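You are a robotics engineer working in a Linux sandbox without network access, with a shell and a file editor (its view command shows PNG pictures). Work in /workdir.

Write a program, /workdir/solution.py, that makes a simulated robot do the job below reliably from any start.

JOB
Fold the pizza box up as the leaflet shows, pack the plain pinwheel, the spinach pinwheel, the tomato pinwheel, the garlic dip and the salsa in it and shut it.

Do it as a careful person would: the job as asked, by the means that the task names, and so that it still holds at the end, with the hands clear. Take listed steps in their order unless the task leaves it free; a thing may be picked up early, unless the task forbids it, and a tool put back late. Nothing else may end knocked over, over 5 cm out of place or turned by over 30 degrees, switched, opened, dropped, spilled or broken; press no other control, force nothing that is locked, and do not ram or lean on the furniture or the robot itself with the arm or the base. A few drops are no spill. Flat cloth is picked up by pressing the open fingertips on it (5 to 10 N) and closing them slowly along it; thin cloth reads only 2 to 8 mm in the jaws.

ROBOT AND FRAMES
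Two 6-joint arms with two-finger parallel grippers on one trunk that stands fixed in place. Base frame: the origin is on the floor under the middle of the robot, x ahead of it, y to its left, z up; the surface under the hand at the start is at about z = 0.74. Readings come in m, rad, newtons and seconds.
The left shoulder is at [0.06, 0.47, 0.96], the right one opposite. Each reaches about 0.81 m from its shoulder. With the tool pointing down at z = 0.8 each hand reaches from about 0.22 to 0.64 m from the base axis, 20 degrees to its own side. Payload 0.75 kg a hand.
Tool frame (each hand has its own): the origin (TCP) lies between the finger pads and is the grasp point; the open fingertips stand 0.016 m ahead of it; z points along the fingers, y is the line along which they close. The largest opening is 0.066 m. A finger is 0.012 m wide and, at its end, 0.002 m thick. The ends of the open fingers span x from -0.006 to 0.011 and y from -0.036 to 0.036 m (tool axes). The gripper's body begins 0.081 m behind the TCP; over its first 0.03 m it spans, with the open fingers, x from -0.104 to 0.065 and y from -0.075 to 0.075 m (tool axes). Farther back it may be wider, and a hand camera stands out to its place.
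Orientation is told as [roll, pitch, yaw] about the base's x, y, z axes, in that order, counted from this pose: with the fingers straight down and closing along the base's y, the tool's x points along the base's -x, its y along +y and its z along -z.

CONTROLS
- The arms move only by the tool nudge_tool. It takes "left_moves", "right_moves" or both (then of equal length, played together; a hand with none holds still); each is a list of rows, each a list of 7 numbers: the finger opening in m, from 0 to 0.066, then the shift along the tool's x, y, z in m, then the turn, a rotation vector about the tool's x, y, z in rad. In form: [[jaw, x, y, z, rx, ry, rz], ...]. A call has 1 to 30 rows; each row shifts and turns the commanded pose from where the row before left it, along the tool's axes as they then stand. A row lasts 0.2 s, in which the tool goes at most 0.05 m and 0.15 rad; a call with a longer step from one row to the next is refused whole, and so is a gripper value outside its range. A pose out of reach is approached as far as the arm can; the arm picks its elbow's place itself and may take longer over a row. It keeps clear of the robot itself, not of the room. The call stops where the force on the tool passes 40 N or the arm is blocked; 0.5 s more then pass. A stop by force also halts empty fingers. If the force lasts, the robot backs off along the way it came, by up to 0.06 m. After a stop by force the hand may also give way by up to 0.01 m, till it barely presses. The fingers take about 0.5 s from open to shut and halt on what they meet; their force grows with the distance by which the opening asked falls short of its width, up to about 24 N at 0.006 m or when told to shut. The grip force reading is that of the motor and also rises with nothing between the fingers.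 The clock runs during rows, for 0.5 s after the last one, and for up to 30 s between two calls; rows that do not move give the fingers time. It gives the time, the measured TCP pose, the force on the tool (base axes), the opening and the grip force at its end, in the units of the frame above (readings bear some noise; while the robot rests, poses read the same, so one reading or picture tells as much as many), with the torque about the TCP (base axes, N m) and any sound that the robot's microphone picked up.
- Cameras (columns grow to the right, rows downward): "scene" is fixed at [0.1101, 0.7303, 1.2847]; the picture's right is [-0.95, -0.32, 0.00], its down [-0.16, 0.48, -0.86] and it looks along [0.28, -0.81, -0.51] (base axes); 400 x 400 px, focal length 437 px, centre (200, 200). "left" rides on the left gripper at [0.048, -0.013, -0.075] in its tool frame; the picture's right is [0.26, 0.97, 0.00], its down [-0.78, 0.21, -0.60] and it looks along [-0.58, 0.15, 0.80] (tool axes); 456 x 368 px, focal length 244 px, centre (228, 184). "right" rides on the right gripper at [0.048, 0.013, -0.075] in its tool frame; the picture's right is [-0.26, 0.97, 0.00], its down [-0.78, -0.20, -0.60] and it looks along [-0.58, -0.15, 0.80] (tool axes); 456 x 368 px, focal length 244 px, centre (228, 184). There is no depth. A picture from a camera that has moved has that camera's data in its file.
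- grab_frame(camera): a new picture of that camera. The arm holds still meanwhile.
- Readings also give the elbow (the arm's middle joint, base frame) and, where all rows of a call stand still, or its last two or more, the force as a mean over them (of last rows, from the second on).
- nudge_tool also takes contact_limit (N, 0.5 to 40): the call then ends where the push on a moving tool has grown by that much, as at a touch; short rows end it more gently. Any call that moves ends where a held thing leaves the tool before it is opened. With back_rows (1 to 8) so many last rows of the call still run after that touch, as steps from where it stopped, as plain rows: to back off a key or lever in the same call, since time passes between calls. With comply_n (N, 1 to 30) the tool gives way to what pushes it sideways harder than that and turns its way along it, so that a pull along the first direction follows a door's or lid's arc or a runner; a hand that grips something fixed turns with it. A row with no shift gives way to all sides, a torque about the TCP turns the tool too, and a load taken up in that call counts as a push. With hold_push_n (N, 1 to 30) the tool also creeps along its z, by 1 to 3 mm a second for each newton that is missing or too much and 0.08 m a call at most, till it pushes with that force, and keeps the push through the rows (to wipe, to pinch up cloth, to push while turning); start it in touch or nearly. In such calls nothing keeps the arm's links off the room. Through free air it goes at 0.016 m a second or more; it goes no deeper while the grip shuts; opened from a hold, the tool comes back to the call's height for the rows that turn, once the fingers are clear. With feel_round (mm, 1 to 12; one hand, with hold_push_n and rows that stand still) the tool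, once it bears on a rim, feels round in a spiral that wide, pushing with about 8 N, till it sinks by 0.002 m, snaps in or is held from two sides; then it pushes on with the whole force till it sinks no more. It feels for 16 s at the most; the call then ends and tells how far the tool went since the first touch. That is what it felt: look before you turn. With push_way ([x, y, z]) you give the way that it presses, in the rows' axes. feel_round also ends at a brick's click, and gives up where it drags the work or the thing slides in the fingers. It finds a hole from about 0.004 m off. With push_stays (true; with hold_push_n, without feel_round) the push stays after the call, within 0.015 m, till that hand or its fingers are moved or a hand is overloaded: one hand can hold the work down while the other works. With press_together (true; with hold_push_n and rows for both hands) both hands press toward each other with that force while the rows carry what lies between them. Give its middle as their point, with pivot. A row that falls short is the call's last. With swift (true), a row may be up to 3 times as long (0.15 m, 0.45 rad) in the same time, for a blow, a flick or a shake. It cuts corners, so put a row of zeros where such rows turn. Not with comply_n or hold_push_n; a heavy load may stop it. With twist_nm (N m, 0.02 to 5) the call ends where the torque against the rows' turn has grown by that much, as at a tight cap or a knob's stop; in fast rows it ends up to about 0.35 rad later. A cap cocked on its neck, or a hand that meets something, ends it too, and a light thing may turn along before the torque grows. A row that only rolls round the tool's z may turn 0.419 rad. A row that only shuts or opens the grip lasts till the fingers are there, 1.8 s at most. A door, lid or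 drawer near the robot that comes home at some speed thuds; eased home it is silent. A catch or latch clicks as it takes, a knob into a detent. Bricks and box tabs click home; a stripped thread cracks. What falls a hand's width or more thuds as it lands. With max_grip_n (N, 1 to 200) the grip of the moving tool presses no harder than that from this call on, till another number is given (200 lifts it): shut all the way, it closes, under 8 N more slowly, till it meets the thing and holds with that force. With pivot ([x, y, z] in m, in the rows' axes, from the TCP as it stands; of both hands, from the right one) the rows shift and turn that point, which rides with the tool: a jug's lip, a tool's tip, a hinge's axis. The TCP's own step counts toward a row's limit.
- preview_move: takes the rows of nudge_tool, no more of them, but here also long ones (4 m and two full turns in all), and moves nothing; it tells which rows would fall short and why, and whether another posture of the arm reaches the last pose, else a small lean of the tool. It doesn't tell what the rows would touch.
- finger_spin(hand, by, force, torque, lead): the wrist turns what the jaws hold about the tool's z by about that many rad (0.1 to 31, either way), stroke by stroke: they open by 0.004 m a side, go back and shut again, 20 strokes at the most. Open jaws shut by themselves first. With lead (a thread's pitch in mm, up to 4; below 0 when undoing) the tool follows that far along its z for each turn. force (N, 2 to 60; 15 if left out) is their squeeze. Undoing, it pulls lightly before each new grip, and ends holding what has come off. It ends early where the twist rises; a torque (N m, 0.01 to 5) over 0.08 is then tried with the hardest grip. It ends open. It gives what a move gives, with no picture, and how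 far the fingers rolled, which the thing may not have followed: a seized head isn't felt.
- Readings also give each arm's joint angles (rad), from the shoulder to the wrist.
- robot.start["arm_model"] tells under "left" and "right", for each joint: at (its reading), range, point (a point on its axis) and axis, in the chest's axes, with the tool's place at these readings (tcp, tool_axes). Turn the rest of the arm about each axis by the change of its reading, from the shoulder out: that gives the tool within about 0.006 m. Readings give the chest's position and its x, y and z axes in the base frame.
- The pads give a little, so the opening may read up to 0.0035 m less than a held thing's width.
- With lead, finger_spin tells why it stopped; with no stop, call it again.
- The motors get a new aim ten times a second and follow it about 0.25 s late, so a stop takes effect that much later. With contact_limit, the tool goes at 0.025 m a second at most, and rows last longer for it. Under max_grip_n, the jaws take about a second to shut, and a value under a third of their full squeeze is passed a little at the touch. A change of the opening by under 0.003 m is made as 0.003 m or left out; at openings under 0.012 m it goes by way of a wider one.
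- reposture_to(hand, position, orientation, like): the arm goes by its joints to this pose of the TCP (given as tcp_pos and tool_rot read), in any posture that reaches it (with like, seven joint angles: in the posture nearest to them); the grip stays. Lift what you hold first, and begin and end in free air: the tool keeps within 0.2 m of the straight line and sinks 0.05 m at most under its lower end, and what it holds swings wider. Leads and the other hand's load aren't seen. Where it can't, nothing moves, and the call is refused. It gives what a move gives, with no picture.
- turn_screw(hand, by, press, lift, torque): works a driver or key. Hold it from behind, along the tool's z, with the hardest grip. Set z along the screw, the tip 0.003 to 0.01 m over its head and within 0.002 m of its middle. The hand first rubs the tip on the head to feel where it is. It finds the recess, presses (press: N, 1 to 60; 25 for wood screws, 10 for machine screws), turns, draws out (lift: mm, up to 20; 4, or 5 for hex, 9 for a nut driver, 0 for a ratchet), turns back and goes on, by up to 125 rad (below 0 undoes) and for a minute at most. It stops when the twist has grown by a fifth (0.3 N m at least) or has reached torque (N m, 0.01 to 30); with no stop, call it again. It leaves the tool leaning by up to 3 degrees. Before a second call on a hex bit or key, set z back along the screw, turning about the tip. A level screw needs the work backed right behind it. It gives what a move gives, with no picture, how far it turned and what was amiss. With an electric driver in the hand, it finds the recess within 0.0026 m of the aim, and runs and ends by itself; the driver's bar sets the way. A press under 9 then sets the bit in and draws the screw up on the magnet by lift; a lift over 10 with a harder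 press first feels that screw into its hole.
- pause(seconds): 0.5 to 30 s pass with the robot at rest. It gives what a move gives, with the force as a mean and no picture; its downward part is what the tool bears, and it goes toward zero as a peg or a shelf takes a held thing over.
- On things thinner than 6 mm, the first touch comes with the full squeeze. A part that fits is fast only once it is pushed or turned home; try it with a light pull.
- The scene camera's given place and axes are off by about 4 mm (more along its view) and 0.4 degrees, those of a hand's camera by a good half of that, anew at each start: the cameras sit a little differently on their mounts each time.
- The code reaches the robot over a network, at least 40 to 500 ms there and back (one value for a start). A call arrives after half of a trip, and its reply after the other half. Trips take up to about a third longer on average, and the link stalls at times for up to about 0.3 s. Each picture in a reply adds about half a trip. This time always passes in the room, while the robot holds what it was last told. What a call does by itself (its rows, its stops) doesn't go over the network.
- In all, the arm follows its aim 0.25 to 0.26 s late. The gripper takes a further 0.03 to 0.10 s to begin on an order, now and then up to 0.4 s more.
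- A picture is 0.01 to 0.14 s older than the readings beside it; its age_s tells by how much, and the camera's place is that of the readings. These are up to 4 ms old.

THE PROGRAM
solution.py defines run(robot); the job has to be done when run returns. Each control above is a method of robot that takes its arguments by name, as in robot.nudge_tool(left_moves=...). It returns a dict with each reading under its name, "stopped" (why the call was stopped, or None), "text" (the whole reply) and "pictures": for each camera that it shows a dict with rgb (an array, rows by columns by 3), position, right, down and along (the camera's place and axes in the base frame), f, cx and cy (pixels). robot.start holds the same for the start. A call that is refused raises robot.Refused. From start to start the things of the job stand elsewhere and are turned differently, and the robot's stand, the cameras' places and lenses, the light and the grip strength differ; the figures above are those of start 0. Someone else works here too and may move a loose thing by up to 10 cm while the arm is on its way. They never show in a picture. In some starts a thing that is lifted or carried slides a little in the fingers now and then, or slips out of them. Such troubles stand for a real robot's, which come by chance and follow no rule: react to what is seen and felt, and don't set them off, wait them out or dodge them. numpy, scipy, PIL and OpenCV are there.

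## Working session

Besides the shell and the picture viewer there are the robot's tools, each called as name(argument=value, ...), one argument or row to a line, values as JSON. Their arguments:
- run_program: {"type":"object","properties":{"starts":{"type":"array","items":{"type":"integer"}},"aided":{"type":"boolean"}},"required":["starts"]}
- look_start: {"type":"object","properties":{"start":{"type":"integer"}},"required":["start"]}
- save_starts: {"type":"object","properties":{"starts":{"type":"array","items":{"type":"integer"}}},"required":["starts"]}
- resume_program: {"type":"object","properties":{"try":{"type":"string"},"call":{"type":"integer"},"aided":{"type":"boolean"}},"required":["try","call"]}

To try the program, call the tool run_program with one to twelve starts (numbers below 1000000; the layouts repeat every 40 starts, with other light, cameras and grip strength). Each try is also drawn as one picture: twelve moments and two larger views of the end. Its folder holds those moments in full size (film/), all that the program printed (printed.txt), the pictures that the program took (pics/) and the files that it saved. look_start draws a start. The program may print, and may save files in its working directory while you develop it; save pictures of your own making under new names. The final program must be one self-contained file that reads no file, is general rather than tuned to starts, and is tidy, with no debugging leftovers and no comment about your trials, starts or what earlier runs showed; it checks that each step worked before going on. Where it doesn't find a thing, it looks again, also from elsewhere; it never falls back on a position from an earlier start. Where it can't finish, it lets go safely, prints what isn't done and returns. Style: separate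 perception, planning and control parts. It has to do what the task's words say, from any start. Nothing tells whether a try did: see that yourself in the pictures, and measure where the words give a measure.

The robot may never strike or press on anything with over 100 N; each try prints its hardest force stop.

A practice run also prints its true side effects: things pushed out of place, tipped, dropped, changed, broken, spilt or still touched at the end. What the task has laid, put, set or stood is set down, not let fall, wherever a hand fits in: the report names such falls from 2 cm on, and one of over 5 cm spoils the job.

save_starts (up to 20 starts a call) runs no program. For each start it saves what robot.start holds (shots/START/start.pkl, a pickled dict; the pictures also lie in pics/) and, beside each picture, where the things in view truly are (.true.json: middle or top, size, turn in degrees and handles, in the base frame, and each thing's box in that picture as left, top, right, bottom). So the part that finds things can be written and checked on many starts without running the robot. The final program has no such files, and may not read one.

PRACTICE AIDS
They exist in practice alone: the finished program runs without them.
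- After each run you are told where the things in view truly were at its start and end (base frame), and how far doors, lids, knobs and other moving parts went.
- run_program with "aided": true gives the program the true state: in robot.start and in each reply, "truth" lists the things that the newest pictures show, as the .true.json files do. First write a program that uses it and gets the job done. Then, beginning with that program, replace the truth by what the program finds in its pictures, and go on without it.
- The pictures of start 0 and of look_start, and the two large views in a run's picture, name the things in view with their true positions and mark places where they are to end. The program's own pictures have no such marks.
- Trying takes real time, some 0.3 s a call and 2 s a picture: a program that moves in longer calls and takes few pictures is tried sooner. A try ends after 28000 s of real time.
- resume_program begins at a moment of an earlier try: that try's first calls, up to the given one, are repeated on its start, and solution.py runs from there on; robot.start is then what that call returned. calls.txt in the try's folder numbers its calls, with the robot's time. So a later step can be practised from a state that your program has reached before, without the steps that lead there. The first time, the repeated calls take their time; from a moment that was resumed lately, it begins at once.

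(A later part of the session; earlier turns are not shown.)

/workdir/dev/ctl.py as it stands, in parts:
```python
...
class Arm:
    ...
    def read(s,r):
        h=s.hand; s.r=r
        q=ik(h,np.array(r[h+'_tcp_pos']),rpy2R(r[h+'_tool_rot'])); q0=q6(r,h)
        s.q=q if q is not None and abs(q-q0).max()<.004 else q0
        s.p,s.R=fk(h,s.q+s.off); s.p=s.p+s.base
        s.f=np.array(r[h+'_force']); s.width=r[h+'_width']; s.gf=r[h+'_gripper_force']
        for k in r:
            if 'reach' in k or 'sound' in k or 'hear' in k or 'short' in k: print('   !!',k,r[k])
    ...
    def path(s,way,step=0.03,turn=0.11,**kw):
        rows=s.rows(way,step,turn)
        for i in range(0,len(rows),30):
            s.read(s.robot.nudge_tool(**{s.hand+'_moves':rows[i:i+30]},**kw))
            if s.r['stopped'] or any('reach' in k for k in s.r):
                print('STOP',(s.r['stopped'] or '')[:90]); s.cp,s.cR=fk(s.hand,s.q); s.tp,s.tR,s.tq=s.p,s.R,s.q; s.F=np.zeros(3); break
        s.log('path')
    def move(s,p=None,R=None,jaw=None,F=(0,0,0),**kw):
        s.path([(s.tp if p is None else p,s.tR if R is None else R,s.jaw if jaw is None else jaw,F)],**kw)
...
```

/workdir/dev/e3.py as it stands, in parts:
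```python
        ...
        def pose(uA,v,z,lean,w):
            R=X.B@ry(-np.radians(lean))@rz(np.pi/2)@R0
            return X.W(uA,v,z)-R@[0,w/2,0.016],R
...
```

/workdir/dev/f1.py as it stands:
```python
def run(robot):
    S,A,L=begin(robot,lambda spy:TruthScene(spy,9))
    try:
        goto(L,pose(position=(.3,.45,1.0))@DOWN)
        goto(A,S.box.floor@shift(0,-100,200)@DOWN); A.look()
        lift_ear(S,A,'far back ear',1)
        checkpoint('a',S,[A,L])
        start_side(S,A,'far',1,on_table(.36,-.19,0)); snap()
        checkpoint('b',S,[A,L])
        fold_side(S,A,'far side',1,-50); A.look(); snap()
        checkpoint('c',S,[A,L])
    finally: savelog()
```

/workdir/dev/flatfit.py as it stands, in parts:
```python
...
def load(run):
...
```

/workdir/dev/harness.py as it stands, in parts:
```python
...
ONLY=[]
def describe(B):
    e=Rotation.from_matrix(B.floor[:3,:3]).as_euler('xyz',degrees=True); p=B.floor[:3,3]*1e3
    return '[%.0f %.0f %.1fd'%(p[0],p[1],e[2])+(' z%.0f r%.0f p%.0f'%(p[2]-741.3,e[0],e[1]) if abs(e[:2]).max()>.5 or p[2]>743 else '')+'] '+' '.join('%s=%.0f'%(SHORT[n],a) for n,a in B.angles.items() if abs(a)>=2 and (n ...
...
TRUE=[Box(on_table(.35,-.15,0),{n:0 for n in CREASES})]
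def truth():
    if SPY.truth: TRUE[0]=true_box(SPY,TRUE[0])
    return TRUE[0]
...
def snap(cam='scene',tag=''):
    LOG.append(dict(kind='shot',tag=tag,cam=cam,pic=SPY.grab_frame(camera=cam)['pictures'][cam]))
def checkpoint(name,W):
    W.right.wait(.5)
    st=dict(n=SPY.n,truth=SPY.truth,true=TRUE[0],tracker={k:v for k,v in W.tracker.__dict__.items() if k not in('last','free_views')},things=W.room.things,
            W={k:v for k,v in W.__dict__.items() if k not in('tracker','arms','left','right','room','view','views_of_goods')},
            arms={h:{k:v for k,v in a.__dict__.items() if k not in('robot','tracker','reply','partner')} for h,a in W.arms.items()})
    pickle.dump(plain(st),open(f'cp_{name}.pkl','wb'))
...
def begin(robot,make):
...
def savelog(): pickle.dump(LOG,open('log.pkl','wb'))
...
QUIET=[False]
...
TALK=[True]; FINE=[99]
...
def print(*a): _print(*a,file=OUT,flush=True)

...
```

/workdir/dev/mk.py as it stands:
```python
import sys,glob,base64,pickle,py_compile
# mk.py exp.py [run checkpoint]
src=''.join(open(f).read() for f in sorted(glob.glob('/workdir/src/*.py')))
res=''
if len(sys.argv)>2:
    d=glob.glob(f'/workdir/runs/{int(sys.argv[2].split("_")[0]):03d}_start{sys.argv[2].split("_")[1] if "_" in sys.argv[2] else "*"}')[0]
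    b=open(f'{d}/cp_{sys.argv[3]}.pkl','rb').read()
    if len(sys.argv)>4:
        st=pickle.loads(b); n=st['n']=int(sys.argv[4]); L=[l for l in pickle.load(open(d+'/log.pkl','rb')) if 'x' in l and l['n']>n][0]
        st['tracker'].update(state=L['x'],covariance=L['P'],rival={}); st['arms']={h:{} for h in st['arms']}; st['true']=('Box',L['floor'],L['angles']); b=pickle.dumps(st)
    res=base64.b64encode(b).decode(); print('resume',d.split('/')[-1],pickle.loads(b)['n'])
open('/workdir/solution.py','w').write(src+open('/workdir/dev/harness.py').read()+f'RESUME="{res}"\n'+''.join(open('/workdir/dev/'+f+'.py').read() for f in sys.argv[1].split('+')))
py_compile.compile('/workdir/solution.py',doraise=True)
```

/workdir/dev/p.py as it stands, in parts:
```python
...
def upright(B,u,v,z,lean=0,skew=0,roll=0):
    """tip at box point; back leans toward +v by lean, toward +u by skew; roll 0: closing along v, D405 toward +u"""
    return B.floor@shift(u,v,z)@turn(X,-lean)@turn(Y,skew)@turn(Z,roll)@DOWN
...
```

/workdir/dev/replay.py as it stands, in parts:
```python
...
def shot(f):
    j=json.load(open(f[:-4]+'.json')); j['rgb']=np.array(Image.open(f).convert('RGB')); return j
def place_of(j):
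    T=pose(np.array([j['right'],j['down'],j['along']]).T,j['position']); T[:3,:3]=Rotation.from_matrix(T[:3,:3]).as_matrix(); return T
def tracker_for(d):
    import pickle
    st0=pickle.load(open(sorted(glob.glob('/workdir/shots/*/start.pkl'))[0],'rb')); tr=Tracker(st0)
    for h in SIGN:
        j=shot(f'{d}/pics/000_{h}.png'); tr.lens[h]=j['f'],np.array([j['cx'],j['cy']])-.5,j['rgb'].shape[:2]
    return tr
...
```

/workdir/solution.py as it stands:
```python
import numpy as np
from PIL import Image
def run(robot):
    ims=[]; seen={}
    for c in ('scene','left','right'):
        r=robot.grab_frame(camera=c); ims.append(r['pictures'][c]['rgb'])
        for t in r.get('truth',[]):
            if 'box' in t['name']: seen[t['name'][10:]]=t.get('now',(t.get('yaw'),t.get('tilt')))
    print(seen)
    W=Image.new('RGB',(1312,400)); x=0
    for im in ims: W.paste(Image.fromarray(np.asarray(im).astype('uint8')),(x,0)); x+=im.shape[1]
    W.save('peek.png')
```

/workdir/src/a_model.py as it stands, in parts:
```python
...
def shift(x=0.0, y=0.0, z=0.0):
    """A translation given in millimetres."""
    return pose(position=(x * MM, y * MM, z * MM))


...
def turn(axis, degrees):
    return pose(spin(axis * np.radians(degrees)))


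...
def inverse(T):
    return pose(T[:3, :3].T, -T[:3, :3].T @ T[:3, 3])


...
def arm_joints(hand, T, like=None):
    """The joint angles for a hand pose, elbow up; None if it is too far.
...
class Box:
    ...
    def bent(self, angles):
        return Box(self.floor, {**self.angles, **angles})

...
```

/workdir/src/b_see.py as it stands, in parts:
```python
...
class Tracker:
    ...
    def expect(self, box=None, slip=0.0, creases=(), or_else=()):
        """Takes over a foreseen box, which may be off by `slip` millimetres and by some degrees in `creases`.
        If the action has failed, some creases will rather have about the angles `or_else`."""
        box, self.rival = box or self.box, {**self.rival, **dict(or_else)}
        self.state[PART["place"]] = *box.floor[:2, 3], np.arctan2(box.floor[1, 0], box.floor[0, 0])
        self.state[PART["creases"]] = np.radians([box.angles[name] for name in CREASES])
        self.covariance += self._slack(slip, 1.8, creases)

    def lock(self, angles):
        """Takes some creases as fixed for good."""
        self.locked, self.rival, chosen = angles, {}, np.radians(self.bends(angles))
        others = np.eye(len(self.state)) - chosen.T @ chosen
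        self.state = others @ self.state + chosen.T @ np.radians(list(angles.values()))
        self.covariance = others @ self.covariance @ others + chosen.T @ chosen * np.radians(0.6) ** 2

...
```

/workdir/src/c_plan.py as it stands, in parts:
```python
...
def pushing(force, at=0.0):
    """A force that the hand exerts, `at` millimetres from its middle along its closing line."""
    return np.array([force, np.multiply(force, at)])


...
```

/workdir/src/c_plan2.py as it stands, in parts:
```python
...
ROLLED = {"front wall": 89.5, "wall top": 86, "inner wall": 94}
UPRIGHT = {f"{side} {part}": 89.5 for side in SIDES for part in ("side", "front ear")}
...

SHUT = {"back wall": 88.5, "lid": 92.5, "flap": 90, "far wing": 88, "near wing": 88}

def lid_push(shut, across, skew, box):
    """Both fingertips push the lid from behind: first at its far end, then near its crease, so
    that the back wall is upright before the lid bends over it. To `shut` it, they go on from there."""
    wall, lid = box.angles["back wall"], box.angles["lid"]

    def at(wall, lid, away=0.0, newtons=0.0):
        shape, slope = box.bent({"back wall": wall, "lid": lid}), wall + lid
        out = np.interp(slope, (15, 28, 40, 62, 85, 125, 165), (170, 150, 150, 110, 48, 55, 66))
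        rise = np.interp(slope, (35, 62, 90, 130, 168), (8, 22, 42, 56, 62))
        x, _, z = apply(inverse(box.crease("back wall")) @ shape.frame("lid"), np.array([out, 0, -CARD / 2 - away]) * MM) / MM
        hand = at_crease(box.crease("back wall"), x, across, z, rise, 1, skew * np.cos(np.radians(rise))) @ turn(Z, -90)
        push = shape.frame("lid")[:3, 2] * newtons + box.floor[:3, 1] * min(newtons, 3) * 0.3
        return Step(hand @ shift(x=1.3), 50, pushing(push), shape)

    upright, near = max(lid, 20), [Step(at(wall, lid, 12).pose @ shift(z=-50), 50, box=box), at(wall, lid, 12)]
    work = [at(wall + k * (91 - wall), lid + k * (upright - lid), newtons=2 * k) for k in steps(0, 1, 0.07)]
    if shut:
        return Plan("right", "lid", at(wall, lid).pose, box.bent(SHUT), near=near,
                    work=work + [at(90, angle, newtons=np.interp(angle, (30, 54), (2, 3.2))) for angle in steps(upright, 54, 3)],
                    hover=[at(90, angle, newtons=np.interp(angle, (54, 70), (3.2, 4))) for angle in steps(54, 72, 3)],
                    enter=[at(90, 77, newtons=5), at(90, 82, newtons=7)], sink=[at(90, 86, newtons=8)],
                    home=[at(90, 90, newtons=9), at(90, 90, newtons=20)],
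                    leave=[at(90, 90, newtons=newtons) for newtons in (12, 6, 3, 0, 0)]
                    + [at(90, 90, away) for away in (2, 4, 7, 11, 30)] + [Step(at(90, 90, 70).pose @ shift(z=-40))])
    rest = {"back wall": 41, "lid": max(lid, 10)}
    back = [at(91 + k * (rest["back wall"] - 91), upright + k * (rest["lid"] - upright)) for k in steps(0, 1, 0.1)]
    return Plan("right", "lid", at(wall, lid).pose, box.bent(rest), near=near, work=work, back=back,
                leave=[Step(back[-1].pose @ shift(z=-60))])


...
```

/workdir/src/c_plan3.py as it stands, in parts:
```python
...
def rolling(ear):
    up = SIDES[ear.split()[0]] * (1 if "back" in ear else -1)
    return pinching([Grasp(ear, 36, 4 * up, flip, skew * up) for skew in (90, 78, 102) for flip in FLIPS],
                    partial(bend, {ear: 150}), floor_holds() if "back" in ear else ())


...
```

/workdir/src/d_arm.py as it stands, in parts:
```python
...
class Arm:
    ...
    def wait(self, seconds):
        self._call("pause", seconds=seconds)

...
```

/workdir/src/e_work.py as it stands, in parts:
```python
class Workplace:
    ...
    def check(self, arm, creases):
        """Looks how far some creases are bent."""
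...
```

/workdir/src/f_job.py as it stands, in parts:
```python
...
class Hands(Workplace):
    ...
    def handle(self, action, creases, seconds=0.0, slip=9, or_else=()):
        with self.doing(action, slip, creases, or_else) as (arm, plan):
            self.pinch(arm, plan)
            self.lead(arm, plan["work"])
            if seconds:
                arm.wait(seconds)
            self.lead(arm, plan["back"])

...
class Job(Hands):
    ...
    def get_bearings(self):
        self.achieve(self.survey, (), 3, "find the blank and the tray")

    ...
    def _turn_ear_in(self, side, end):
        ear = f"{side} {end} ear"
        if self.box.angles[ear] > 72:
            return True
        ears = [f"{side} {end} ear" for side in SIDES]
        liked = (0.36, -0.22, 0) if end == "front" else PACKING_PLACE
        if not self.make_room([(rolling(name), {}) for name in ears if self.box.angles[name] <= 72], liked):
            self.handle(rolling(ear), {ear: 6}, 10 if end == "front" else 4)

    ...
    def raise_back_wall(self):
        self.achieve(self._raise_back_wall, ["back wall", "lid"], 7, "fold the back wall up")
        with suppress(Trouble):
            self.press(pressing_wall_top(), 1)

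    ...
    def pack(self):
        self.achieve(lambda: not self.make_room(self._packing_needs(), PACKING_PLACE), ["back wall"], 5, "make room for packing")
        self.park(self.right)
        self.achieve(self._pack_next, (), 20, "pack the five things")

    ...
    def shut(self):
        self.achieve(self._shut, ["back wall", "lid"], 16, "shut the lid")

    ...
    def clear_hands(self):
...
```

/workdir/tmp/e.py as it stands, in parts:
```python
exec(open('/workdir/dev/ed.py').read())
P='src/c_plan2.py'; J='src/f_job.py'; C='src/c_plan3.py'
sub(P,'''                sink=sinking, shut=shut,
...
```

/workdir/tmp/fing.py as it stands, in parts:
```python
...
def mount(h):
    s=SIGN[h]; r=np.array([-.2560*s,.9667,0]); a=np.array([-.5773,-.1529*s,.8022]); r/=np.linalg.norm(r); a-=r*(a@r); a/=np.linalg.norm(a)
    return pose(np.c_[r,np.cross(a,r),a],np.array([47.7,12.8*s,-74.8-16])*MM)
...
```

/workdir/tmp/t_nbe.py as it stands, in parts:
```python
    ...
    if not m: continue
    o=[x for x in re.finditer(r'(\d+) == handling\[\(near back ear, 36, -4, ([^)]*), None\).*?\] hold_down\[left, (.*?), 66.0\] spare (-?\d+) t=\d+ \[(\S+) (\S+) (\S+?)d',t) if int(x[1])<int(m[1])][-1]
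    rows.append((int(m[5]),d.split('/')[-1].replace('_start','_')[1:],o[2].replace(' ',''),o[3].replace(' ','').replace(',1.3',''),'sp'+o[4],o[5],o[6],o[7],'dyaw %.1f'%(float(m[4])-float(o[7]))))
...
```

View /workdir/runs/094_start1019/peek.png

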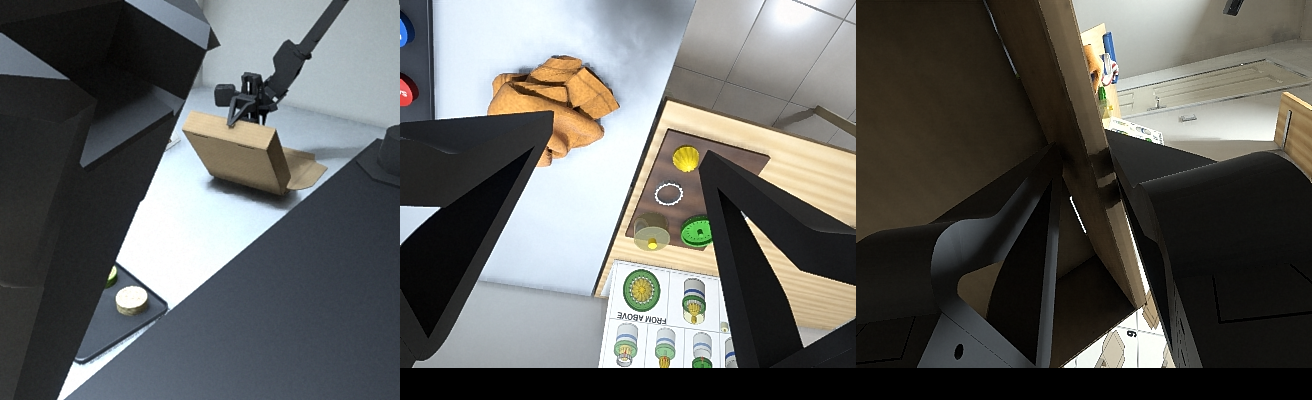

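```bash
cd /workdir; ls runs/094_start1019/pics; python3 - <<'E'
import sys; sys.argv=['x']; __name__='m'
exec(open('/workdir/dev/replay.py').read().split("if __name__")[0])
np.set_printoptions(precision=3,suppress=True)
tr=tracker_for('/workdir/runs/092_start1019')
import glob
fs=sorted(glob.glob('/workdir/runs/094_start1019/pics/*right.png'))[-1:]+[f for f in sorted(glob.glob('/workdir/runs/092_start1019/pics/*right.png')) if 410<int(f.split('/')[-1][:3])<465]
for f in fs:
    T=place_of(shot(f))@inverse(tr.mount['right']); print(f[-14:],T[:3,3],'z',T[:3,2],'y',T[:3,1],np.round(np.degrees(arm_joints('right',T))))
E
```

```text
442_scene.json
442_scene.png
443_left.json
443_left.png
444_right.json
444_right.png
/444_right.png [ 0.384 -0.228  0.938] z [ 0.039  0.992 -0.119] y [-0.031  0.12   0.992] [  5.  21. 128.  93.  80. -61.]
/417_right.png [ 0.267 -0.221  0.84 ] z [-0.058 -0.159 -0.986] y [ 0.996 -0.082 -0.045] [ 52.  13. 116.  -3.  61. 149.]
/429_right.png [ 0.332 -0.23   0.84 ] z [-0.553  0.48  -0.681] y [-0.771 -0.606  0.199] [  19.   29.  105.   41.   78. -124.]
/431_right.png [ 0.44  -0.193  0.87 ] z [-0.593 -0.    -0.805] y [-0.403 -0.865  0.297] [  29.   55.   42.   18.  114. -119.]
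/436_right.png [ 0.365 -0.009  0.842] z [-0.07   0.056 -0.996] y [-0.015  0.998  0.057] [54. 47. 56.  5. 77. 52.]
/444_right.png [ 0.346 -0.014  0.869] z [ 0.025  0.222 -0.975] y [-0.997  0.078 -0.008] [ 55.  33.  77.   7.  59. -33.]
/446_right.png [ 0.371 -0.01   0.873] z [-0.067  0.052 -0.996] y [-0.998 -0.019  0.067] [ 54.  46.  51.   5.  83. -37.]
/452_right.png [ 0.354 -0.272  0.893] z [-0.168 -0.305 -0.938] y [-0.507  0.842 -0.183] [39. 19. 97. -8. 83. 11.]
/454_right.png [ 0.367 -0.008  0.843] z [-0.069  0.06  -0.996] y [-0.004  0.998  0.06 ] [54. 47. 55.  5. 77. 53.]
/462_right.png [ 0.378 -0.038  0.879] z [-0.394  0.241 -0.887] y [-0.912 -0.221  0.345] [ 43.  47.  54.  26.  88. -60.]
/464_right.png [ 0.366 -0.006  0.876] z [-0.065  0.055 -0.996] y [-0.998 -0.017  0.064] [ 55.  46.  51.   5.  83. -37.]
```

```bash
cd /workdir; cat dev/sq.py; sed -n 1,110p src/c_plan.py
```

```text
import sys,glob
src=''.join(open(f).read() for f in sorted(glob.glob('/workdir/src/*.py')))
open('/workdir/solution.py','w').write(src+'''
PUSH=%s
def run(robot):
    start={**robot.start,'pictures':{h:dict(right=X,down=Y,along=Z,position=X,f=1,cx=1,cy=1,rgb=np.zeros((2,2,3))) for h in SIGN}}
    class R:
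        Refused=robot.Refused
        def __getattr__(s,k): return getattr(robot,k)
    r=R(); r.start=start; W=Job(r); A=W.right; flip=1
    A._rows_to(A.q,OPEN,down(20,flip*OPEN/3))
    crease=A.pose@inverse(at_crease(np.eye(4),-10,0,CARD/2,90,flip,offset=OPEN/2))
    def at(jaw,inner,up,n=0): return Step(at_crease(crease,inner,0,up+CARD/2,90,flip,offset=jaw/2),jaw,down(n,flip*jaw/3))
    def say(tag):
        t=robot.grab_frame(camera='right').get('truth') or []
        print(tag,'w%%.0f g%%.0f'%%(A.width,A.squeeze),A.reply['right_force'],'tip',np.round((inverse(crease)@A.pose)[:3,3]*1e3),[(x['name'][10:],x['now']) for x in t if x['name'].endswith(' side')],(A.reply['stopped'] or '')[:70])
    ok=A.follow([at(OPEN,-10,0,3),at(OPEN,-5,0,3)]+[at(jaw,*(np.interp(jaw,PUSH[0],c) for c in PUSH[1:])) for jaw in steps(OPEN,16,4)]+[Step(shift(z=4)@on_panel(crease,90,4,0,flip),0)],max_grip_n=200)
    say('shut %%s'%%ok)
'''%sys.argv[1])


# ======================================================================================
# PLANNING
# ======================================================================================

FREE = np.zeros((2, 3))
Step = namedtuple("Step", "pose jaw push box", defaults=(None, FREE, None))


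def pushing(force, at=0.0):
    """A force that the hand exerts, `at` millimetres from its middle along its closing line."""
    return np.array([force, np.multiply(force, at)])


def down(newtons, at=0.0):
    return pushing(-Z * newtons, at)


Action = namedtuple("Action", "options holds", defaults=((),))
AMPLE, ENOUGH, TOO_TIGHT = 14, 3, -3     # millimetres to spare, beyond the margins of things
MOST_EFFORT = 15000                      # postures to try in one search for a place


class Trouble(Exception):
    """A step that cannot be done or did not work."""


def at_crease(crease, out, along, up, rise, flip, skew=0.0, offset=0.0):
    """A hand pose in a crease's frame. The hand's back points `rise` degrees up from the flat
    panel, leans by `skew` along the crease, and its jaws close across the crease. The point
    (out, along, up) lies `offset` from the hand's middle toward the inner finger."""
    grasp = pose(np.array([[0, 0, -1], [-flip, 0, 0], [0, flip, 0.0]]))
    return crease @ shift(out, along, up) @ turn(Y, -rise) @ shift(z=-offset) @ turn(Z, skew) @ grasp


def on_panel(crease, angle, out, along, flip, skew=0.0, ahead=0.0):
    """The hand with its fingertips on either face of a panel that is folded by `angle`."""
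    return at_crease(crease @ turn(Y, -angle), out, along, 0, ahead, flip, skew)


# ---- keeping clear -------------------------------------------------------------------

def block(frame, low, high, margin, rounded=False):
    """A solid between two corners (mm) of a frame, to be kept `margin` millimetres away from."""
    low, high = np.array(low, float), np.array(high, float)
    return inverse(frame @ shift(*(low + high) / 2)), np.abs(high - low) / 2 * MM, margin * MM, rounded


def disc_block(foot, margin):
    return block(pose(position=foot), (-RADIUS, -RADIUS, 0), (RADIUS, RADIUS, HEIGHT), margin, True)


def tray_blocks(tray):
    """The tray, and the space over it where the goods may lie."""
    corner, inner = TRAY * [0.5, 0.5, 1], TRAY * [0.5, 0.5, 0] + [-15, -15, TRAY_FLOOR + HEIGHT]
    return [block(tray, high * [-1, -1, -3], high, 8) for high in (corner, inner)]


def rim_blocks(tray):
    corner = TRAY * [0.5, 0.5, 1]
    return [block(tray @ turn(Z, half), low, corner, 0) for half in (0, 180)
            for low in ((corner[0] - TRAY_RIM, -corner[1], 0), (-corner[0], corner[1] - TRAY_RIM, 0))]


def beam(a, b, radius, margin):
    frame = pose(Rotation.align_vectors([b - a], [Z])[0].as_matrix(), a)
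    return block(frame, (-radius, -radius, -radius), (radius, radius, np.linalg.norm(b - a) / MM + radius), margin)


class Solids:
    def __init__(self, blocks):
        self.to_local, self.halves, self.margins, self.rounded = (np.array(part) for part in zip(*blocks))

    def gap(self, points, radii):
        """How many millimetres a set of balls has to spare."""
        local = points @ self.to_local[:, :3, :3].transpose(0, 2, 1) + self.to_local[:, None, :3, 3]
        local[self.rounded] = np.linalg.norm(local[self.rounded, :, :2], axis=2)[..., None] * X + local[self.rounded] * Z
        beyond = np.abs(local) - self.halves[:, None]
        distance = np.linalg.norm(np.maximum(beyond, 0), axis=2) + np.minimum(beyond.max(2), 0)
        return (distance - radii - self.margins[:, None]).min() / MM


HAND_PARTS = [((-35, -75, -127), (35, 75, -97)), ((-104, -25, -150), (-35, 25, -100)), ((35, -30, -125), (62, 30, -90))]
FINGER_SECTIONS = np.array([(0, -1.3, 8.2, 0, 3), (15, -7, 11, 1.5, 9), (30, -12, 14, 3, 15), (50, -19, 17, 5, 22),
                            (75, -25, 17, 7, 28)])     # so far behind the tip: least and most x, least and most y


def hand_points(pitch):
    return np.concatenate([
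        np.stack(np.meshgrid(*[np.linspace(a, b, int((b - a) / pitch) + 2) for a, b in zip(*part)]), -1).reshape(-1, 3)
        for part in HAND_PARTS]) * MM


def finger_points(backs):
    sections = np.array([np.interp(backs, FINGER_SECTIONS[:, 0], column) for column in FINGER_SECTIONS.T]).T
    return np.array([(x, y, -back) for back, x0, x1, y0, y1 in sections for x in (x0, (x0 + x1) / 2, x1) for y in (y0, y1)])


def both_fingers(points, jaw):
    points = (points + [0, jaw / 2, 0]) * MM
    return np.r_[points, points * [1, -1, 1]]


HAND_POINTS, FINGER_POINTS = hand_points(26), finger_points(FINGER_SECTIONS[:, 0])
FINE_HAND_POINTS, FINE_FINGER_POINTS = hand_points(8), finger_points(np.arange(0, 76, 4))
ROBOT = Solids([block(np.eye(4), *PLATFORM, 22)]
               + [block(pose(position=shoulder), low, high, 22) for shoulder in SHOULDER.values()
                  for low, high in (((-100, -100, -130), (90, 100, -85)), ((-55, -55, -85), (55, 55, 30)))])
```

```bash
cd /workdir; cat > dev/raw.py <<'E'
# raw.py body.py: builds solution.py that drives Arms from a resumed unaided state
import sys,glob,textwrap
src=''.join(open(f).read() for f in sorted(glob.glob('/workdir/src/*.py')))
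open('/workdir/solution.py','w').write(src+'''
def run(robot):
    start={**robot.start,'pictures':{h:dict(right=X,down=Y,along=Z,position=X,f=1,cx=1,cy=1,rgb=np.zeros((2,2,3))) for h in SIGN}}
    class R:
        Refused=robot.Refused
        def __getattr__(s,k): return getattr(robot,k)
    r=R(); r.start=start; W=Job(r); A=W.right; seen={}
    def say(tag,cams=('scene',),names=('back wall','lid','right back ear')):
        seen.clear()
        for c in cams:
            for t in robot.grab_frame(camera=c).get('truth') or []: seen[t['name'][10:]]=t
        print(tag,'w%.0f'%A.width,np.round(A.reply['right_force']),np.round(A.pose[:3,3]*1e3),[seen[n]['now'] if n in seen else None for n in names],(A.reply['stopped'] or '')[:50])
'''+textwrap.indent(open(sys.argv[1]).read(),'    '))
E
cat > tmp/b1.py <<'E'
T=A.pose; say('start')
for dy,dz in ((0,0),(2,5),(4,10),(6,15),(8,20),(12,24),(18,26),(24,26)):
    A.move(shift(0,dy,dz)@T,push=pushing(Y*3)); say('%d,%d'%(dy,dz),('scene','left'))
A.wait(10); say('held',('scene','left'))
for dy,dz in ((0,26),(-25,18),(-50,5),(-75,-10),(-100,-10)):
    A.move(shift(0,dy,dz)@T@turn(Y,0)); say('%d,%d'%(dy,dz),('scene','left'))
E
python3 dev/raw.py tmp/b1.py
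```

```text
(no output)
```

resume_program(
  try="092_start1012",
  call=560,
  aided=true,
)

```text
start 1012: the program ran to its end; ended at 1497 s after 43 calls; force stops 0; side effects: pizza box is still touched; picture: runs/095_start1012/film.png
truly, at the start (base frame, m): pizza box middle [0.426, -0.175, 0.741], turned 173.0 degrees; plain pinwheel middle [0.366, 0.091, 0.754], turned 91.0 degrees; pizza box inside top [0.426, -0.177, 0.743], turned 173.0 degrees; spinach pinwheel middle [0.451, 0.092, 0.754], turned 161.0 degrees; tomato pinwheel middle [0.536, 0.094, 0.754], turned -129.0 degrees; garlic dip middle [0.405, 0.174, 0.754], turned -89.0 degrees; salsa middle [0.495, 0.175, 0.754], turned -89.0 degrees; black serving tray middle [0.451, 0.133, 0.746], turned -89.0 degrees; pizza box right side middle [0.306, -0.159, 0.741], turned to 0.0 degrees (shut 90.0, open 0.0); pizza box right front ear middle [0.323, -0.033, 0.741], turned to -0.0 degrees (shut 90.0, open 0.0); pizza box front wall middle [0.442, -0.05, 0.741], turned to -0.0 degrees (shut 90.0, open 0.0); pizza box wall top middle [0.446, -0.022, 0.741], turned to -0.0 degrees (shut 90.0, open 0.0); pizza box inner wall middle [0.45, 0.005, 0.741], turned to 0.0 degrees (shut 90.0, open 0.0); pizza box right back ear middle [0.29, -0.284, 0.741], turned to 0.0 degrees (shut 90.0, open 0.0); small orange t-shirt middle [0.472, 0.418, 0.772], its own corners (two of the hem, then the upper outer ends) [[0.551, 0.423, 0.741], [0.479, 0.415, 0.741], [0.422, 0.517, 0.741], [0.527, 0.342, 0.741]], the middle of its top edge [0.388, 0.441, 0.745], 20% lying open; pizza box back wall middle [0.41, -0.3, 0.741], turned to -0.0 degrees (shut 90.0, open 0.0)
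truly, at the end (base frame, m): pizza box middle [0.378, -0.096, 0.741], turned -173.0 degrees; plain pinwheel middle [0.363, 0.099, 0.754], turned 89.0 degrees; pizza box inside top [0.378, -0.098, 0.743], turned -173.0 degrees; spinach pinwheel middle [0.448, 0.098, 0.754], turned 159.0 degrees; tomato pinwheel middle [0.533, 0.097, 0.754], turned -132.0 degrees; garlic dip middle [0.405, 0.181, 0.754], turned -91.0 degrees; salsa middle [0.495, 0.18, 0.754], turned -92.0 degrees; pizza box lid middle [0.398, -0.25, 0.869], turned to 37.5 degrees (shut 90.0, open 0.0); pizza box right side middle [0.282, -0.108, 0.766], turned to 89.1 degrees (shut 90.0, open 0.0); pizza box right lid wing middle [0.303, -0.244, 0.876], turned to 84.6 degrees (shut 90.0, open 0.0); pizza box front wall middle [0.365, 0.005, 0.766], turned to 89.4 degrees (shut 90.0, open 0.0); pizza box wall top middle [0.365, 0.002, 0.791], turned to 88.9 degrees (shut 90.0, open 0.0); pizza box left side middle [0.474, -0.083, 0.766], turned to 89.1 degrees (shut 90.0, open 0.0); pizza box back wall middle [0.393, -0.215, 0.758], turned to 42.0 degrees (shut 90.0, open 0.0); pizza box right back ear middle [0.322, -0.205, 0.766], turned to 85.3 degrees (shut 90.0, open 0.0); pizza box left lid wing middle [0.489, -0.22, 0.876], turned to 84.8 degrees (shut 90.0, open 0.0)
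truly, parts that move: pizza box right side turns from 90 (shut) to 0 (open) degrees: 0 at the start, 0 to 89.1 on the way, 89.1 at the end; pizza box right front ear turns from 90 (shut) to 0 (open) degrees: -0 at the start, -0 to -0 on the way, -0 at the end; pizza box front wall turns from 90 (shut) to 0 (open) degrees: -0 at the start, -0 to 89.4 on the way, 89.4 at the end; pizza box wall top turns from 90 (shut) to 0 (open) degrees: -0 at the start, -0 to 88.9 on the way, 88.9 at the end; pizza box inner wall turns from 90 (shut) to 0 (open) degrees: 0 at the start, 0 to 0 on the way, 0 at the end; pizza box right back ear turns from 90 (shut) to 0 (open) degrees: 0 at the start, 0 to 121.5 on the way, 85.3 at the end; pizza box back wall turns from 90 (shut) to 0 (open) degrees: -0 at the start, -0 to 82.4 on the way, 42 at the end; pizza box lid turns from 90 (shut) to 0 (open) degrees: 68.2 at the start, 36.6 to 68.2 on the way, 37.5 at the end
start w50 [ -1. -15.   4.] [ 382. -198.  837.] [51.2, 68.1, 118.5] 
0,0 w50 [ -4. -21.   1.] [ 383. -196.  838.] [52.1, 67.5, 119.8] 
2,5 w50 [  0. -20.  -6.] [ 383. -194.  840.] [53.0, 66.9, 121.5] 
4,10 w49 [ 4. -7. -4.] [ 377. -175.  852.] [71.9, 49.4, None] 
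6,15 w49 [ 2. -6. -5.] [ 375. -172.  857.] [73.7, 47.3, None] 
8,20 w49 [ 2. -7. -6.] [ 373. -169.  861.] [74.0, 46.9, None] 
12,24 w50 [ 1. -8. -6.] [ 373. -167.  863.] [76.9, 43.3, None] 
18,26 w50 [ -7. -16.   4.] [ 373. -165.  865.] [80.1, 39.4, None] 
24,26 w51 [-10. -23.   7.] [ 374. -164.  864.] [80.4, 39.1, None] 
held w51 [ -7. -20.   7.] [ 375. -163.  865.] [82.4, 36.6, None] 
0,26 w50 [ 6.  3. -2.] [ 370. -180.  864.] [66.1, 51.2, None] 
-25,18 w50 [ 5.  2. -2.] [ 371. -204.  856.] [57.8, 50.6, None] 
-50,5 w50 [1. 0. 3.] [ 371. -229.  843.] [51.1, 44.7, 86.4] 
-75,-10 w50 [2. 1. 3.] [ 374. -253.  829.] [42.4, 37.8, 85.4] 
-100,-10 w50 [ 6.  2. -5.] [ 374. -277.  828.] [42.0, 37.5, 85.3]
```

```bash
cd /workdir; grep -n "class Tracker" src/b_see.py; sed -n '/^class Tracker/,/^# ----/p' src/b_see.py | head -190; python3 - <<'E'
import pickle,glob
for f in sorted(glob.glob('/workdir/runs/09*/log.pkl')+glob.glob('/workdir/runs/08*/log.pkl')):
    L=pickle.load(open(f,'rb')); print(f[14:-8],max(l['g'] for l in L if l['kind']=='move'),end=' | ')
E
```

```text
372:class Tracker:
class Tracker:
    """Keeps one estimate of the box's place, its creases and the errors of arms and cameras,
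    and corrects it by fitting the box's outline to each picture (an iterated Kalman filter)."""

    def __init__(self, start):
        self.state, self.covariance = np.zeros(len(FIRST_SPREAD)), np.diag(FIRST_SPREAD ** 2)
        self.state[PART["place"]] = 0.37, -0.14, 0
        self.mount, self.lens, self.white, self.free_views, self.rival = {}, {}, {}, {}, {}
        self.lookalikes, self.locked = [], {}
        for hand in SIGN:
            shot = start["pictures"][hand]
            place = pose(np.array([shot["right"], shot["down"], shot["along"]]).T, shot["position"])
            place[:3, :3] = Rotation.from_matrix(place[:3, :3]).as_matrix()
            self.mount[hand] = inverse(read_pose(start, hand)) @ place
            self.lens[hand] = shot["f"], np.array([shot["cx"], shot["cy"]]) - 0.5, shot["rgb"].shape[:2]

    # ---- what the estimate says

    @property
    def box(self):
        return self._box(self.state)

    @staticmethod
    def _box(state):
        return Box(on_table(*state[PART["place"]]), zip(CREASES, np.degrees(state[PART["creases"]])))

    @staticmethod
    def _joint_errors(state, hand, q, heading):
        load = gravity_torques(hand, q)
        side = np.clip(load / 0.03 + heading, -1, 1)
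        return (state[PART[hand, "joints"]] + state[PART[hand, "flex"]] * load + state[PART[hand, "play"]] * side,
                load, side)

    def hand_pose(self, hand, q):
        errors = self._joint_errors(self.state, hand, q, 0)[0]
        return self._base(self.state, hand) @ arm_chain(hand, q + errors)[0]

    def joints_for(self, hand, T, like=None):
        """The joint readings at which the hand truly has this pose; None if it is too far."""
        offsets = self.state[PART[hand, "joints"]]
        true = arm_joints(hand, inverse(self._base(self.state, hand)) @ T, None if like is None else like + offsets)
        if true is None:
            return None
        return true - self._joint_errors(self.state, hand, true - offsets, 0)[0]

    @staticmethod
    def _base(state, hand):
        shoulder = pose(position=SHOULDER[hand])
        return shoulder @ small_pose(state[PART[hand, "base"]]) @ inverse(shoulder)

    def _view(self, state, hand, q, heading=0):
        """The hand's pose, its camera, and how each unknown of the arm moves that camera."""
        errors, load, side = self._joint_errors(state, hand, q, heading)
        T, axes, points = arm_chain(hand, q + errors)
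        T = self._base(state, hand) @ T @ small_pose(state[PART["wobble"]])
        place = T @ self.mount[hand] @ small_pose(state[PART[hand, "mount"]])
        moves = np.zeros((len(state), 6))
        joints = np.c_[np.cross(points, axes), axes]
        for part, twists in (("joints", joints), ("flex", joints * load[:, None]), ("play", joints * side[:, None]),
                             ("base", six_twists(pose(position=SHOULDER[hand]))), ("mount", six_twists(place))):
            moves[PART[hand, part]] = twists
        moves[PART["wobble"]] = six_twists(T)
        return T, Camera(place, self.lens[hand]), moves

    def arm(self, hand, q):
        """The hand's pose and the joints' places, quickly and to a few millimetres."""
        T, _, points = arm_chain(hand, q + self.state[PART[hand, "joints"]])
        base = self.state[PART[hand, "base"]][:3]
        T[:3, 3] += base
        return T, points + base

    def camera(self, hand, q, heading=0):
        return self._view(self.state, hand, q, heading)[1]

    def hidden(self, hand, width, loaded=False):
        """The part of a hand camera's picture that its own fingers cover, and what they carry."""
        camera = Camera(self.mount[hand] @ small_pose(self.state[PART[hand, "mount"]]), self.lens[hand])
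        mask = np.zeros(camera.shape, np.uint8)
        load = [(HELD + 32 * np.r_[ROUND, np.roll(ROUND, 1, 1), np.roll(ROUND, 2, 1)]) * MM] if loaded else []
        for hull in finger_hulls(width) + load:
            cv2.fillConvexPoly(mask, cv2.convexHull(np.rint(camera.pixels(hull)).astype(np.int32)), 1)
        return grown(mask, 5 + int(2500 * np.sqrt(np.diag(self.covariance)[PART[hand, "mount"]][:3].max())))

    @staticmethod
    def bends(creases):
        """How each unknown changes some creases, in degrees."""
        return np.degrees(np.eye(len(FIRST_SPREAD))[PART["creases"]][[CREASES.index(name) for name in creases]])

    def misses(self, hand, T, panel):
        """How each unknown makes a hand in this pose miss its place on a panel, in millimetres."""
        q = self.joints_for(hand, T)
        if q is None:
            return np.zeros((0, len(self.state)))
        moves, carried = self._view(self.state, hand, q)[2], self._box_moves(self.box)
        moves[PART[hand, "mount"]] = moves[PART["wobble"]] = 0
        carried[PART["creases"]] *= CARRIES[list(PANELS).index(panel), :, None]
        moves -= carried
        return (moves[:, :3] + np.cross(moves[:, 3:], T[:3, 3])).T / MM

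    def doubt(self, measures, hand=None, view=None):
        """The standard deviation of some measures, as a root mean square. With `hand` and `view`,
        what will be left of it after a picture taken with those joint angles."""
        covariance = self._with_fresh_wobble()
        if view is not None:
            box, (_, camera, moves) = self.box, self._view(self.state, hand, view)
            outline = outline_of(box, camera)
            slopes, weights = self._slopes(box, camera, moves, outline)
            weights *= 0.5 * (sample(self._free_view(hand), outline.pixels) > 0.5)
            covariance = np.linalg.inv(np.linalg.inv(covariance) + slopes.T @ (slopes * weights[:, None]))
        return np.sqrt(np.trace(measures @ covariance @ measures.T) / max(len(measures), 1))

    def contrast(self, hand, view):
        """How many pixels of a picture taken with those joint angles would tell the estimate from its rival."""
        camera = self.camera(hand, view)
        one, other = (outline_of(box, camera).drawn for box in (self.box, self.box.bent(self.rival)))
        return self._free_view(hand)[grown(one ^ other, -2)].sum()

    def _free_view(self, hand):
        if hand not in self.free_views:
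            self.free_views[hand] = (~self.hidden(hand, OPEN)).astype(np.float32)
        return self.free_views[hand]

    def _with_fresh_wobble(self):
        """The covariance for a new picture, whose own small error of pose has nothing to do with the last one's."""
        wobble, covariance = PART["wobble"], self.covariance.copy()
        self.state[wobble], covariance[wobble], covariance[:, wobble] = 0, 0, 0
        covariance[wobble, wobble] = np.diag(FIRST_SPREAD[wobble] ** 2)
        return covariance

    # ---- what the robot's own doing says

    def expect(self, box=None, slip=0.0, creases=(), or_else=()):
        """Takes over a foreseen box, which may be off by `slip` millimetres and by some degrees in `creases`.
        If the action has failed, some creases will rather have about the angles `or_else`."""
        box, self.rival = box or self.box, {**self.rival, **dict(or_else)}
        self.state[PART["place"]] = *box.floor[:2, 3], np.arctan2(box.floor[1, 0], box.floor[0, 0])
        self.state[PART["creases"]] = np.radians([box.angles[name] for name in CREASES])
        self.covariance += self._slack(slip, 1.8, creases)

    def lock(self, angles):
        """Takes some creases as fixed for good."""
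        self.locked, self.rival, chosen = angles, {}, np.radians(self.bends(angles))
        others = np.eye(len(self.state)) - chosen.T @ chosen
        self.state = others @ self.state + chosen.T @ np.radians(list(angles.values()))
        self.covariance = others @ self.covariance @ others + chosen.T @ chosen * np.radians(0.6) ** 2

    def _slack(self, slip, bent, creases=()):
        """A covariance for the box's place, for some creases, and for all other creases that are bent."""
        angles, spread = self.box.angles, np.zeros(len(self.state))
        spread[PART["place"]] = slip * MM, slip * MM, slip * MM / 0.2
        spread[PART["creases"]] = np.radians([dict(creases).get(name, bent * (abs(angles[name]) > 8)) * (name not in self.locked)
                                              for name in CREASES])
        return np.diag(spread ** 2)

    # ---- what a picture says

    def sight(self, hand, q, heading, width, rgb, loaded=False):
        if hand not in self.white:
            self.white[hand] = white_balance(rgb)
        camera = self.camera(hand, q, heading)
        table = np.array([(0.1, -0.9, TABLE), (0.9, -0.9, TABLE), (0.9, 0.7, TABLE), (0.1, 0.7, TABLE)])
        plain = (camera.draw([table]) > 0) & ~grown(camera.draw(self.lookalikes), 6)
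        return Sight(hand, q, heading, width, Picture(rgb, self.white[hand], self.hidden(hand, width, loaded), plain))

    @staticmethod
    def _box_moves(box):
        """How each unknown of the box moves what hangs on it."""
        moves, hinges = np.zeros((len(FIRST_SPREAD), 6)), np.array(list(box.frames().values())[1:])
        moves[PART["place"]] = np.r_[X, 0, 0, 0], np.r_[Y, 0, 0, 0], twist(Z, box.floor[:3, 3])
        moves[PART["creases"]] = np.c_[np.cross(hinges[:, :3, 1], hinges[:, :3, 3]), -hinges[:, :3, 1]]
        return moves

    def _slopes(self, box, camera, moves, outline):
        """How each unknown moves each point of the outline across it, in pixels, and the points' weights."""
        gradients = camera.gradients(outline.points, outline.normals)
        slopes = np.c_[gradients, np.cross(outline.points, gradients)] @ (self._box_moves(box) - moves).T
        slopes[:, PART["creases"]] *= CARRIES[outline.panels]
        noise = 0.5 ** 2 + (np.linalg.norm(gradients, axis=1) * 0.5 * MM) ** 2
        return slopes, np.minimum(outline.lengths / 25, 1) / noise

    def _finger_terms(self, sight, T, camera, moves, reach):
        points, ways, inward = finger_edges(sight.width)
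        pixels = camera.pixels(apply(T, points))
        normals = (camera.pixels(apply(T, points + ways)) - pixels)[:, ::-1] * [1, -1]
        normals /= np.linalg.norm(normals, axis=1, keepdims=True)
        normals *= -np.sign(((camera.pixels(apply(T, points + inward)) - pixels) * normals).sum(1, keepdims=True))
        gradients = camera.gradients(apply(T, points), normals)
        slopes, mount = np.zeros((len(points), len(moves))), PART[sight.hand, "mount"]
        slopes[:, mount] = -np.c_[gradients, np.cross(apply(T, points), gradients)] @ moves[mount].T
        return slopes, np.full(len(points), 0.3), sight.picture.finger_edges(pixels, normals, min(reach, 14))
083_start146 33.6 | 083_start207 33.6 | 083_start26 33.6 | 083_start270 33.4 | 083_start276 33.4 | 083_start66 33.5 | 085_start1002 34.1 | 085_start1010 33.6 | 085_start277 24.5 | 091_start1002 33.3 | 091_start1010 33.7 | 091_start137 33.4 | 091_start277 24.2 | 091_start32 30.6 | 091_start57 33.4 | 
```

```bash
cd /workdir; cat dev/ed.py; python3 - <<'E'
import sys; sys.path.insert(0,'/workdir/dev')
from ed import *
def rep(f,a,b):
    p='/workdir/src/'+f; t=open(p).read(); assert t.count(a)==1,(a,t.count(a)); open(p,'w').write(t.replace(a,b))
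rep('c_plan2.py','''    """Both fingertips push the lid from behind: first at its far end, then near its crease, so
    that the back wall is upright before the lid bends over it. To `shut` it, they go on from there."""''',
'''    """Both fingertips push the lid from behind: first at its far end, then near its crease, and then with an
    upward stroke, whose friction draws the back wall upright. To `shut` the lid, they go on and bend it over."""''')
rep('c_plan2.py','(170, 150, 150, 110, 48, 55, 66))','(170, 150, 150, 110, 48, 55 if shut else 85, 66))')
rep('f_job.py','self.handle(rolling(ear), {ear: 6}, 10 if end == "front" else 4)','self.handle(rolling(ear), {ear: 6}, 10)')
E
cat > dev/h24.py <<'E'
def run(robot):
    class R:
        Refused=robot.Refused
        def __getattr__(s,k): return getattr(robot,k)
    r=R(); pics={}; tr=[]
    for c in ('scene','left','right'):
        g=robot.grab_frame(camera=c); pics.update(g['pictures']); tr+=g['truth']
    r.start={**robot.start,'pictures':pics,'truth':tr}
    W=begin(r,Job); QUIET[0]=True; TALK[0]=False; LIMIT[0]=SPY.t+2600
    TRUE[0]=TRUE[0].bent({**ROLLED,**UPRIGHT,'far back ear':85,'near back ear':82,'back wall':15,'lid':8,'flap':83,'far wing':85,'near wing':85})
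    B=truth(); print(describe(B),[n[10:] for n in SPY.seen if 'box' in n])
    W.tracker.expect(B,0,{n:4 for n in CREASES}); W.tracker.lock({**ROLLED,**UPRIGHT}); W.right.clicks=2; W.bends_owed=dict.fromkeys(WINGS,0)
    ONLY[:]=["FBE","NBE","BW","L"]
    try:
        W.get_bearings(); W.check(W.right,['back wall','lid']); W.done='sabcde'; checkpoint('e',W); print(SPY.n,'SURVEYED',describe(truth()),describe(W.box))
        TALK[0]=True; FINE[0]=2; W.raise_back_wall(); TALK[0]=False; FINE[0]=99; print(SPY.n,'DONE f',describe(truth()),describe(W.box))
        W.pack(); W.shut()
        W.clear_hands(); snap(); print('END',describe(truth()))
    except (Trouble,Enough) as t: print('TROUBLE',repr(t))
    finally: savelog()
E
python3 dev/mk.py h24
```

```text
def _p(path): return '/workdir/'+(path if '/' in path else f'src/{path}.py')
def sub(path,old,new):
    path=_p(path); s=open(path).read(); assert s.count(old)==1,(path,old[:60],s.count(old)); open(path,'w').write(s.replace(old,new))
def cut(path,start,end,new=''):
    path=_p(path); s=open(path).read(); assert s.count(start)==1,(path,start,s.count(start)); i=s.index(start); j=s.index(end,i+len(start)) if end else len(s); open(path,'w').write(s[:i]+new+s[j:])
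def add(path,new): open(_p(path),'a').write(new)
```

resume_program(
  try="092_start1012",
  call=547,
  aided=true,
)

```text
start 1012: the program ran to its end; ended at 1864 s after 218 calls; force stops 0; side effects: none; picture: runs/096_start1012/film.png
truly, at the start (base frame, m): pizza box middle [0.426, -0.175, 0.741], turned 173.0 degrees; plain pinwheel middle [0.366, 0.091, 0.754], turned 91.0 degrees; pizza box inside top [0.426, -0.177, 0.743], turned 173.0 degrees; spinach pinwheel middle [0.451, 0.092, 0.754], turned 161.0 degrees; tomato pinwheel middle [0.536, 0.094, 0.754], turned -129.0 degrees; garlic dip middle [0.405, 0.174, 0.754], turned -89.0 degrees; salsa middle [0.495, 0.175, 0.754], turned -89.0 degrees; black serving tray middle [0.451, 0.133, 0.746], turned -89.0 degrees; pizza box right side middle [0.306, -0.159, 0.741], turned to 0.0 degrees (shut 90.0, open 0.0); pizza box right front ear middle [0.323, -0.033, 0.741], turned to -0.0 degrees (shut 90.0, open 0.0); pizza box front wall middle [0.442, -0.05, 0.741], turned to -0.0 degrees (shut 90.0, open 0.0); pizza box wall top middle [0.446, -0.022, 0.741], turned to -0.0 degrees (shut 90.0, open 0.0); pizza box inner wall middle [0.45, 0.005, 0.741], turned to 0.0 degrees (shut 90.0, open 0.0); pizza box right back ear middle [0.29, -0.284, 0.741], turned to 0.0 degrees (shut 90.0, open 0.0); small orange t-shirt middle [0.472, 0.418, 0.772], its own corners (two of the hem, then the upper outer ends) [[0.551, 0.423, 0.741], [0.479, 0.415, 0.741], [0.422, 0.517, 0.741], [0.527, 0.342, 0.741]], the middle of its top edge [0.388, 0.441, 0.745], 20% lying open; pizza box back wall middle [0.41, -0.3, 0.741], turned to -0.0 degrees (shut 90.0, open 0.0)
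truly, at the end (base frame, m): pizza box middle [0.373, -0.104, 0.741], turned -175.0 degrees; plain pinwheel middle [0.411, -0.137, 0.753], turned 154.0 degrees; pizza box inside top [0.373, -0.106, 0.743], turned -175.0 degrees; spinach pinwheel middle [0.334, -0.147, 0.753], turned 122.0 degrees; tomato pinwheel middle [0.371, -0.1, 0.753], turned -156.0 degrees; garlic dip middle [0.404, -0.055, 0.753], turned -109.0 degrees; salsa middle [0.329, -0.06, 0.753], turned -121.0 degrees; small orange t-shirt middle [0.472, 0.418, 0.772], its own corners (two of the hem, then the upper outer ends) [[0.551, 0.423, 0.741], [0.479, 0.415, 0.741], [0.422, 0.517, 0.741], [0.527, 0.342, 0.741]], the middle of its top edge [0.388, 0.441, 0.745], 20% lying open; pizza box right back ear middle [0.313, -0.208, 0.766], turned to 89.6 degrees (shut 90.0, open 0.0); pizza box back wall middle [0.382, -0.205, 0.766], turned to 89.5 degrees (shut 90.0, open 0.0)
truly, parts that move: pizza box right side turns from 90 (shut) to 0 (open) degrees: 0 at the start, -0.1 to 141.2 on the way, 89.5 at the end; pizza box right front ear turns from 90 (shut) to 0 (open) degrees: -0 at the start, -10.8 to 146.8 on the way, 89.6 at the end; pizza box front wall turns from 90 (shut) to 0 (open) degrees: -0 at the start, -0 to 92.6 on the way, 89.4 at the end; pizza box wall top turns from 90 (shut) to 0 (open) degrees: -0 at the start, -0 to 96.6 on the way, 91.5 at the end; pizza box inner wall turns from 90 (shut) to 0 (open) degrees: 0 at the start, 0 to 101.7 on the way, 87.6 at the end; pizza box right back ear turns from 90 (shut) to 0 (open) degrees: 0 at the start, -13 to 134.6 on the way, 89.6 at the end; pizza box back wall turns from 90 (shut) to 0 (open) degrees: -0 at the start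, -7.4 to 90.5 on the way, 89.5 at the end; pizza box left side turns from 90 (shut) to 0 (open) degrees: 0 at the start, -0.1 to 142.5 on the way, 89.5 at the end
```

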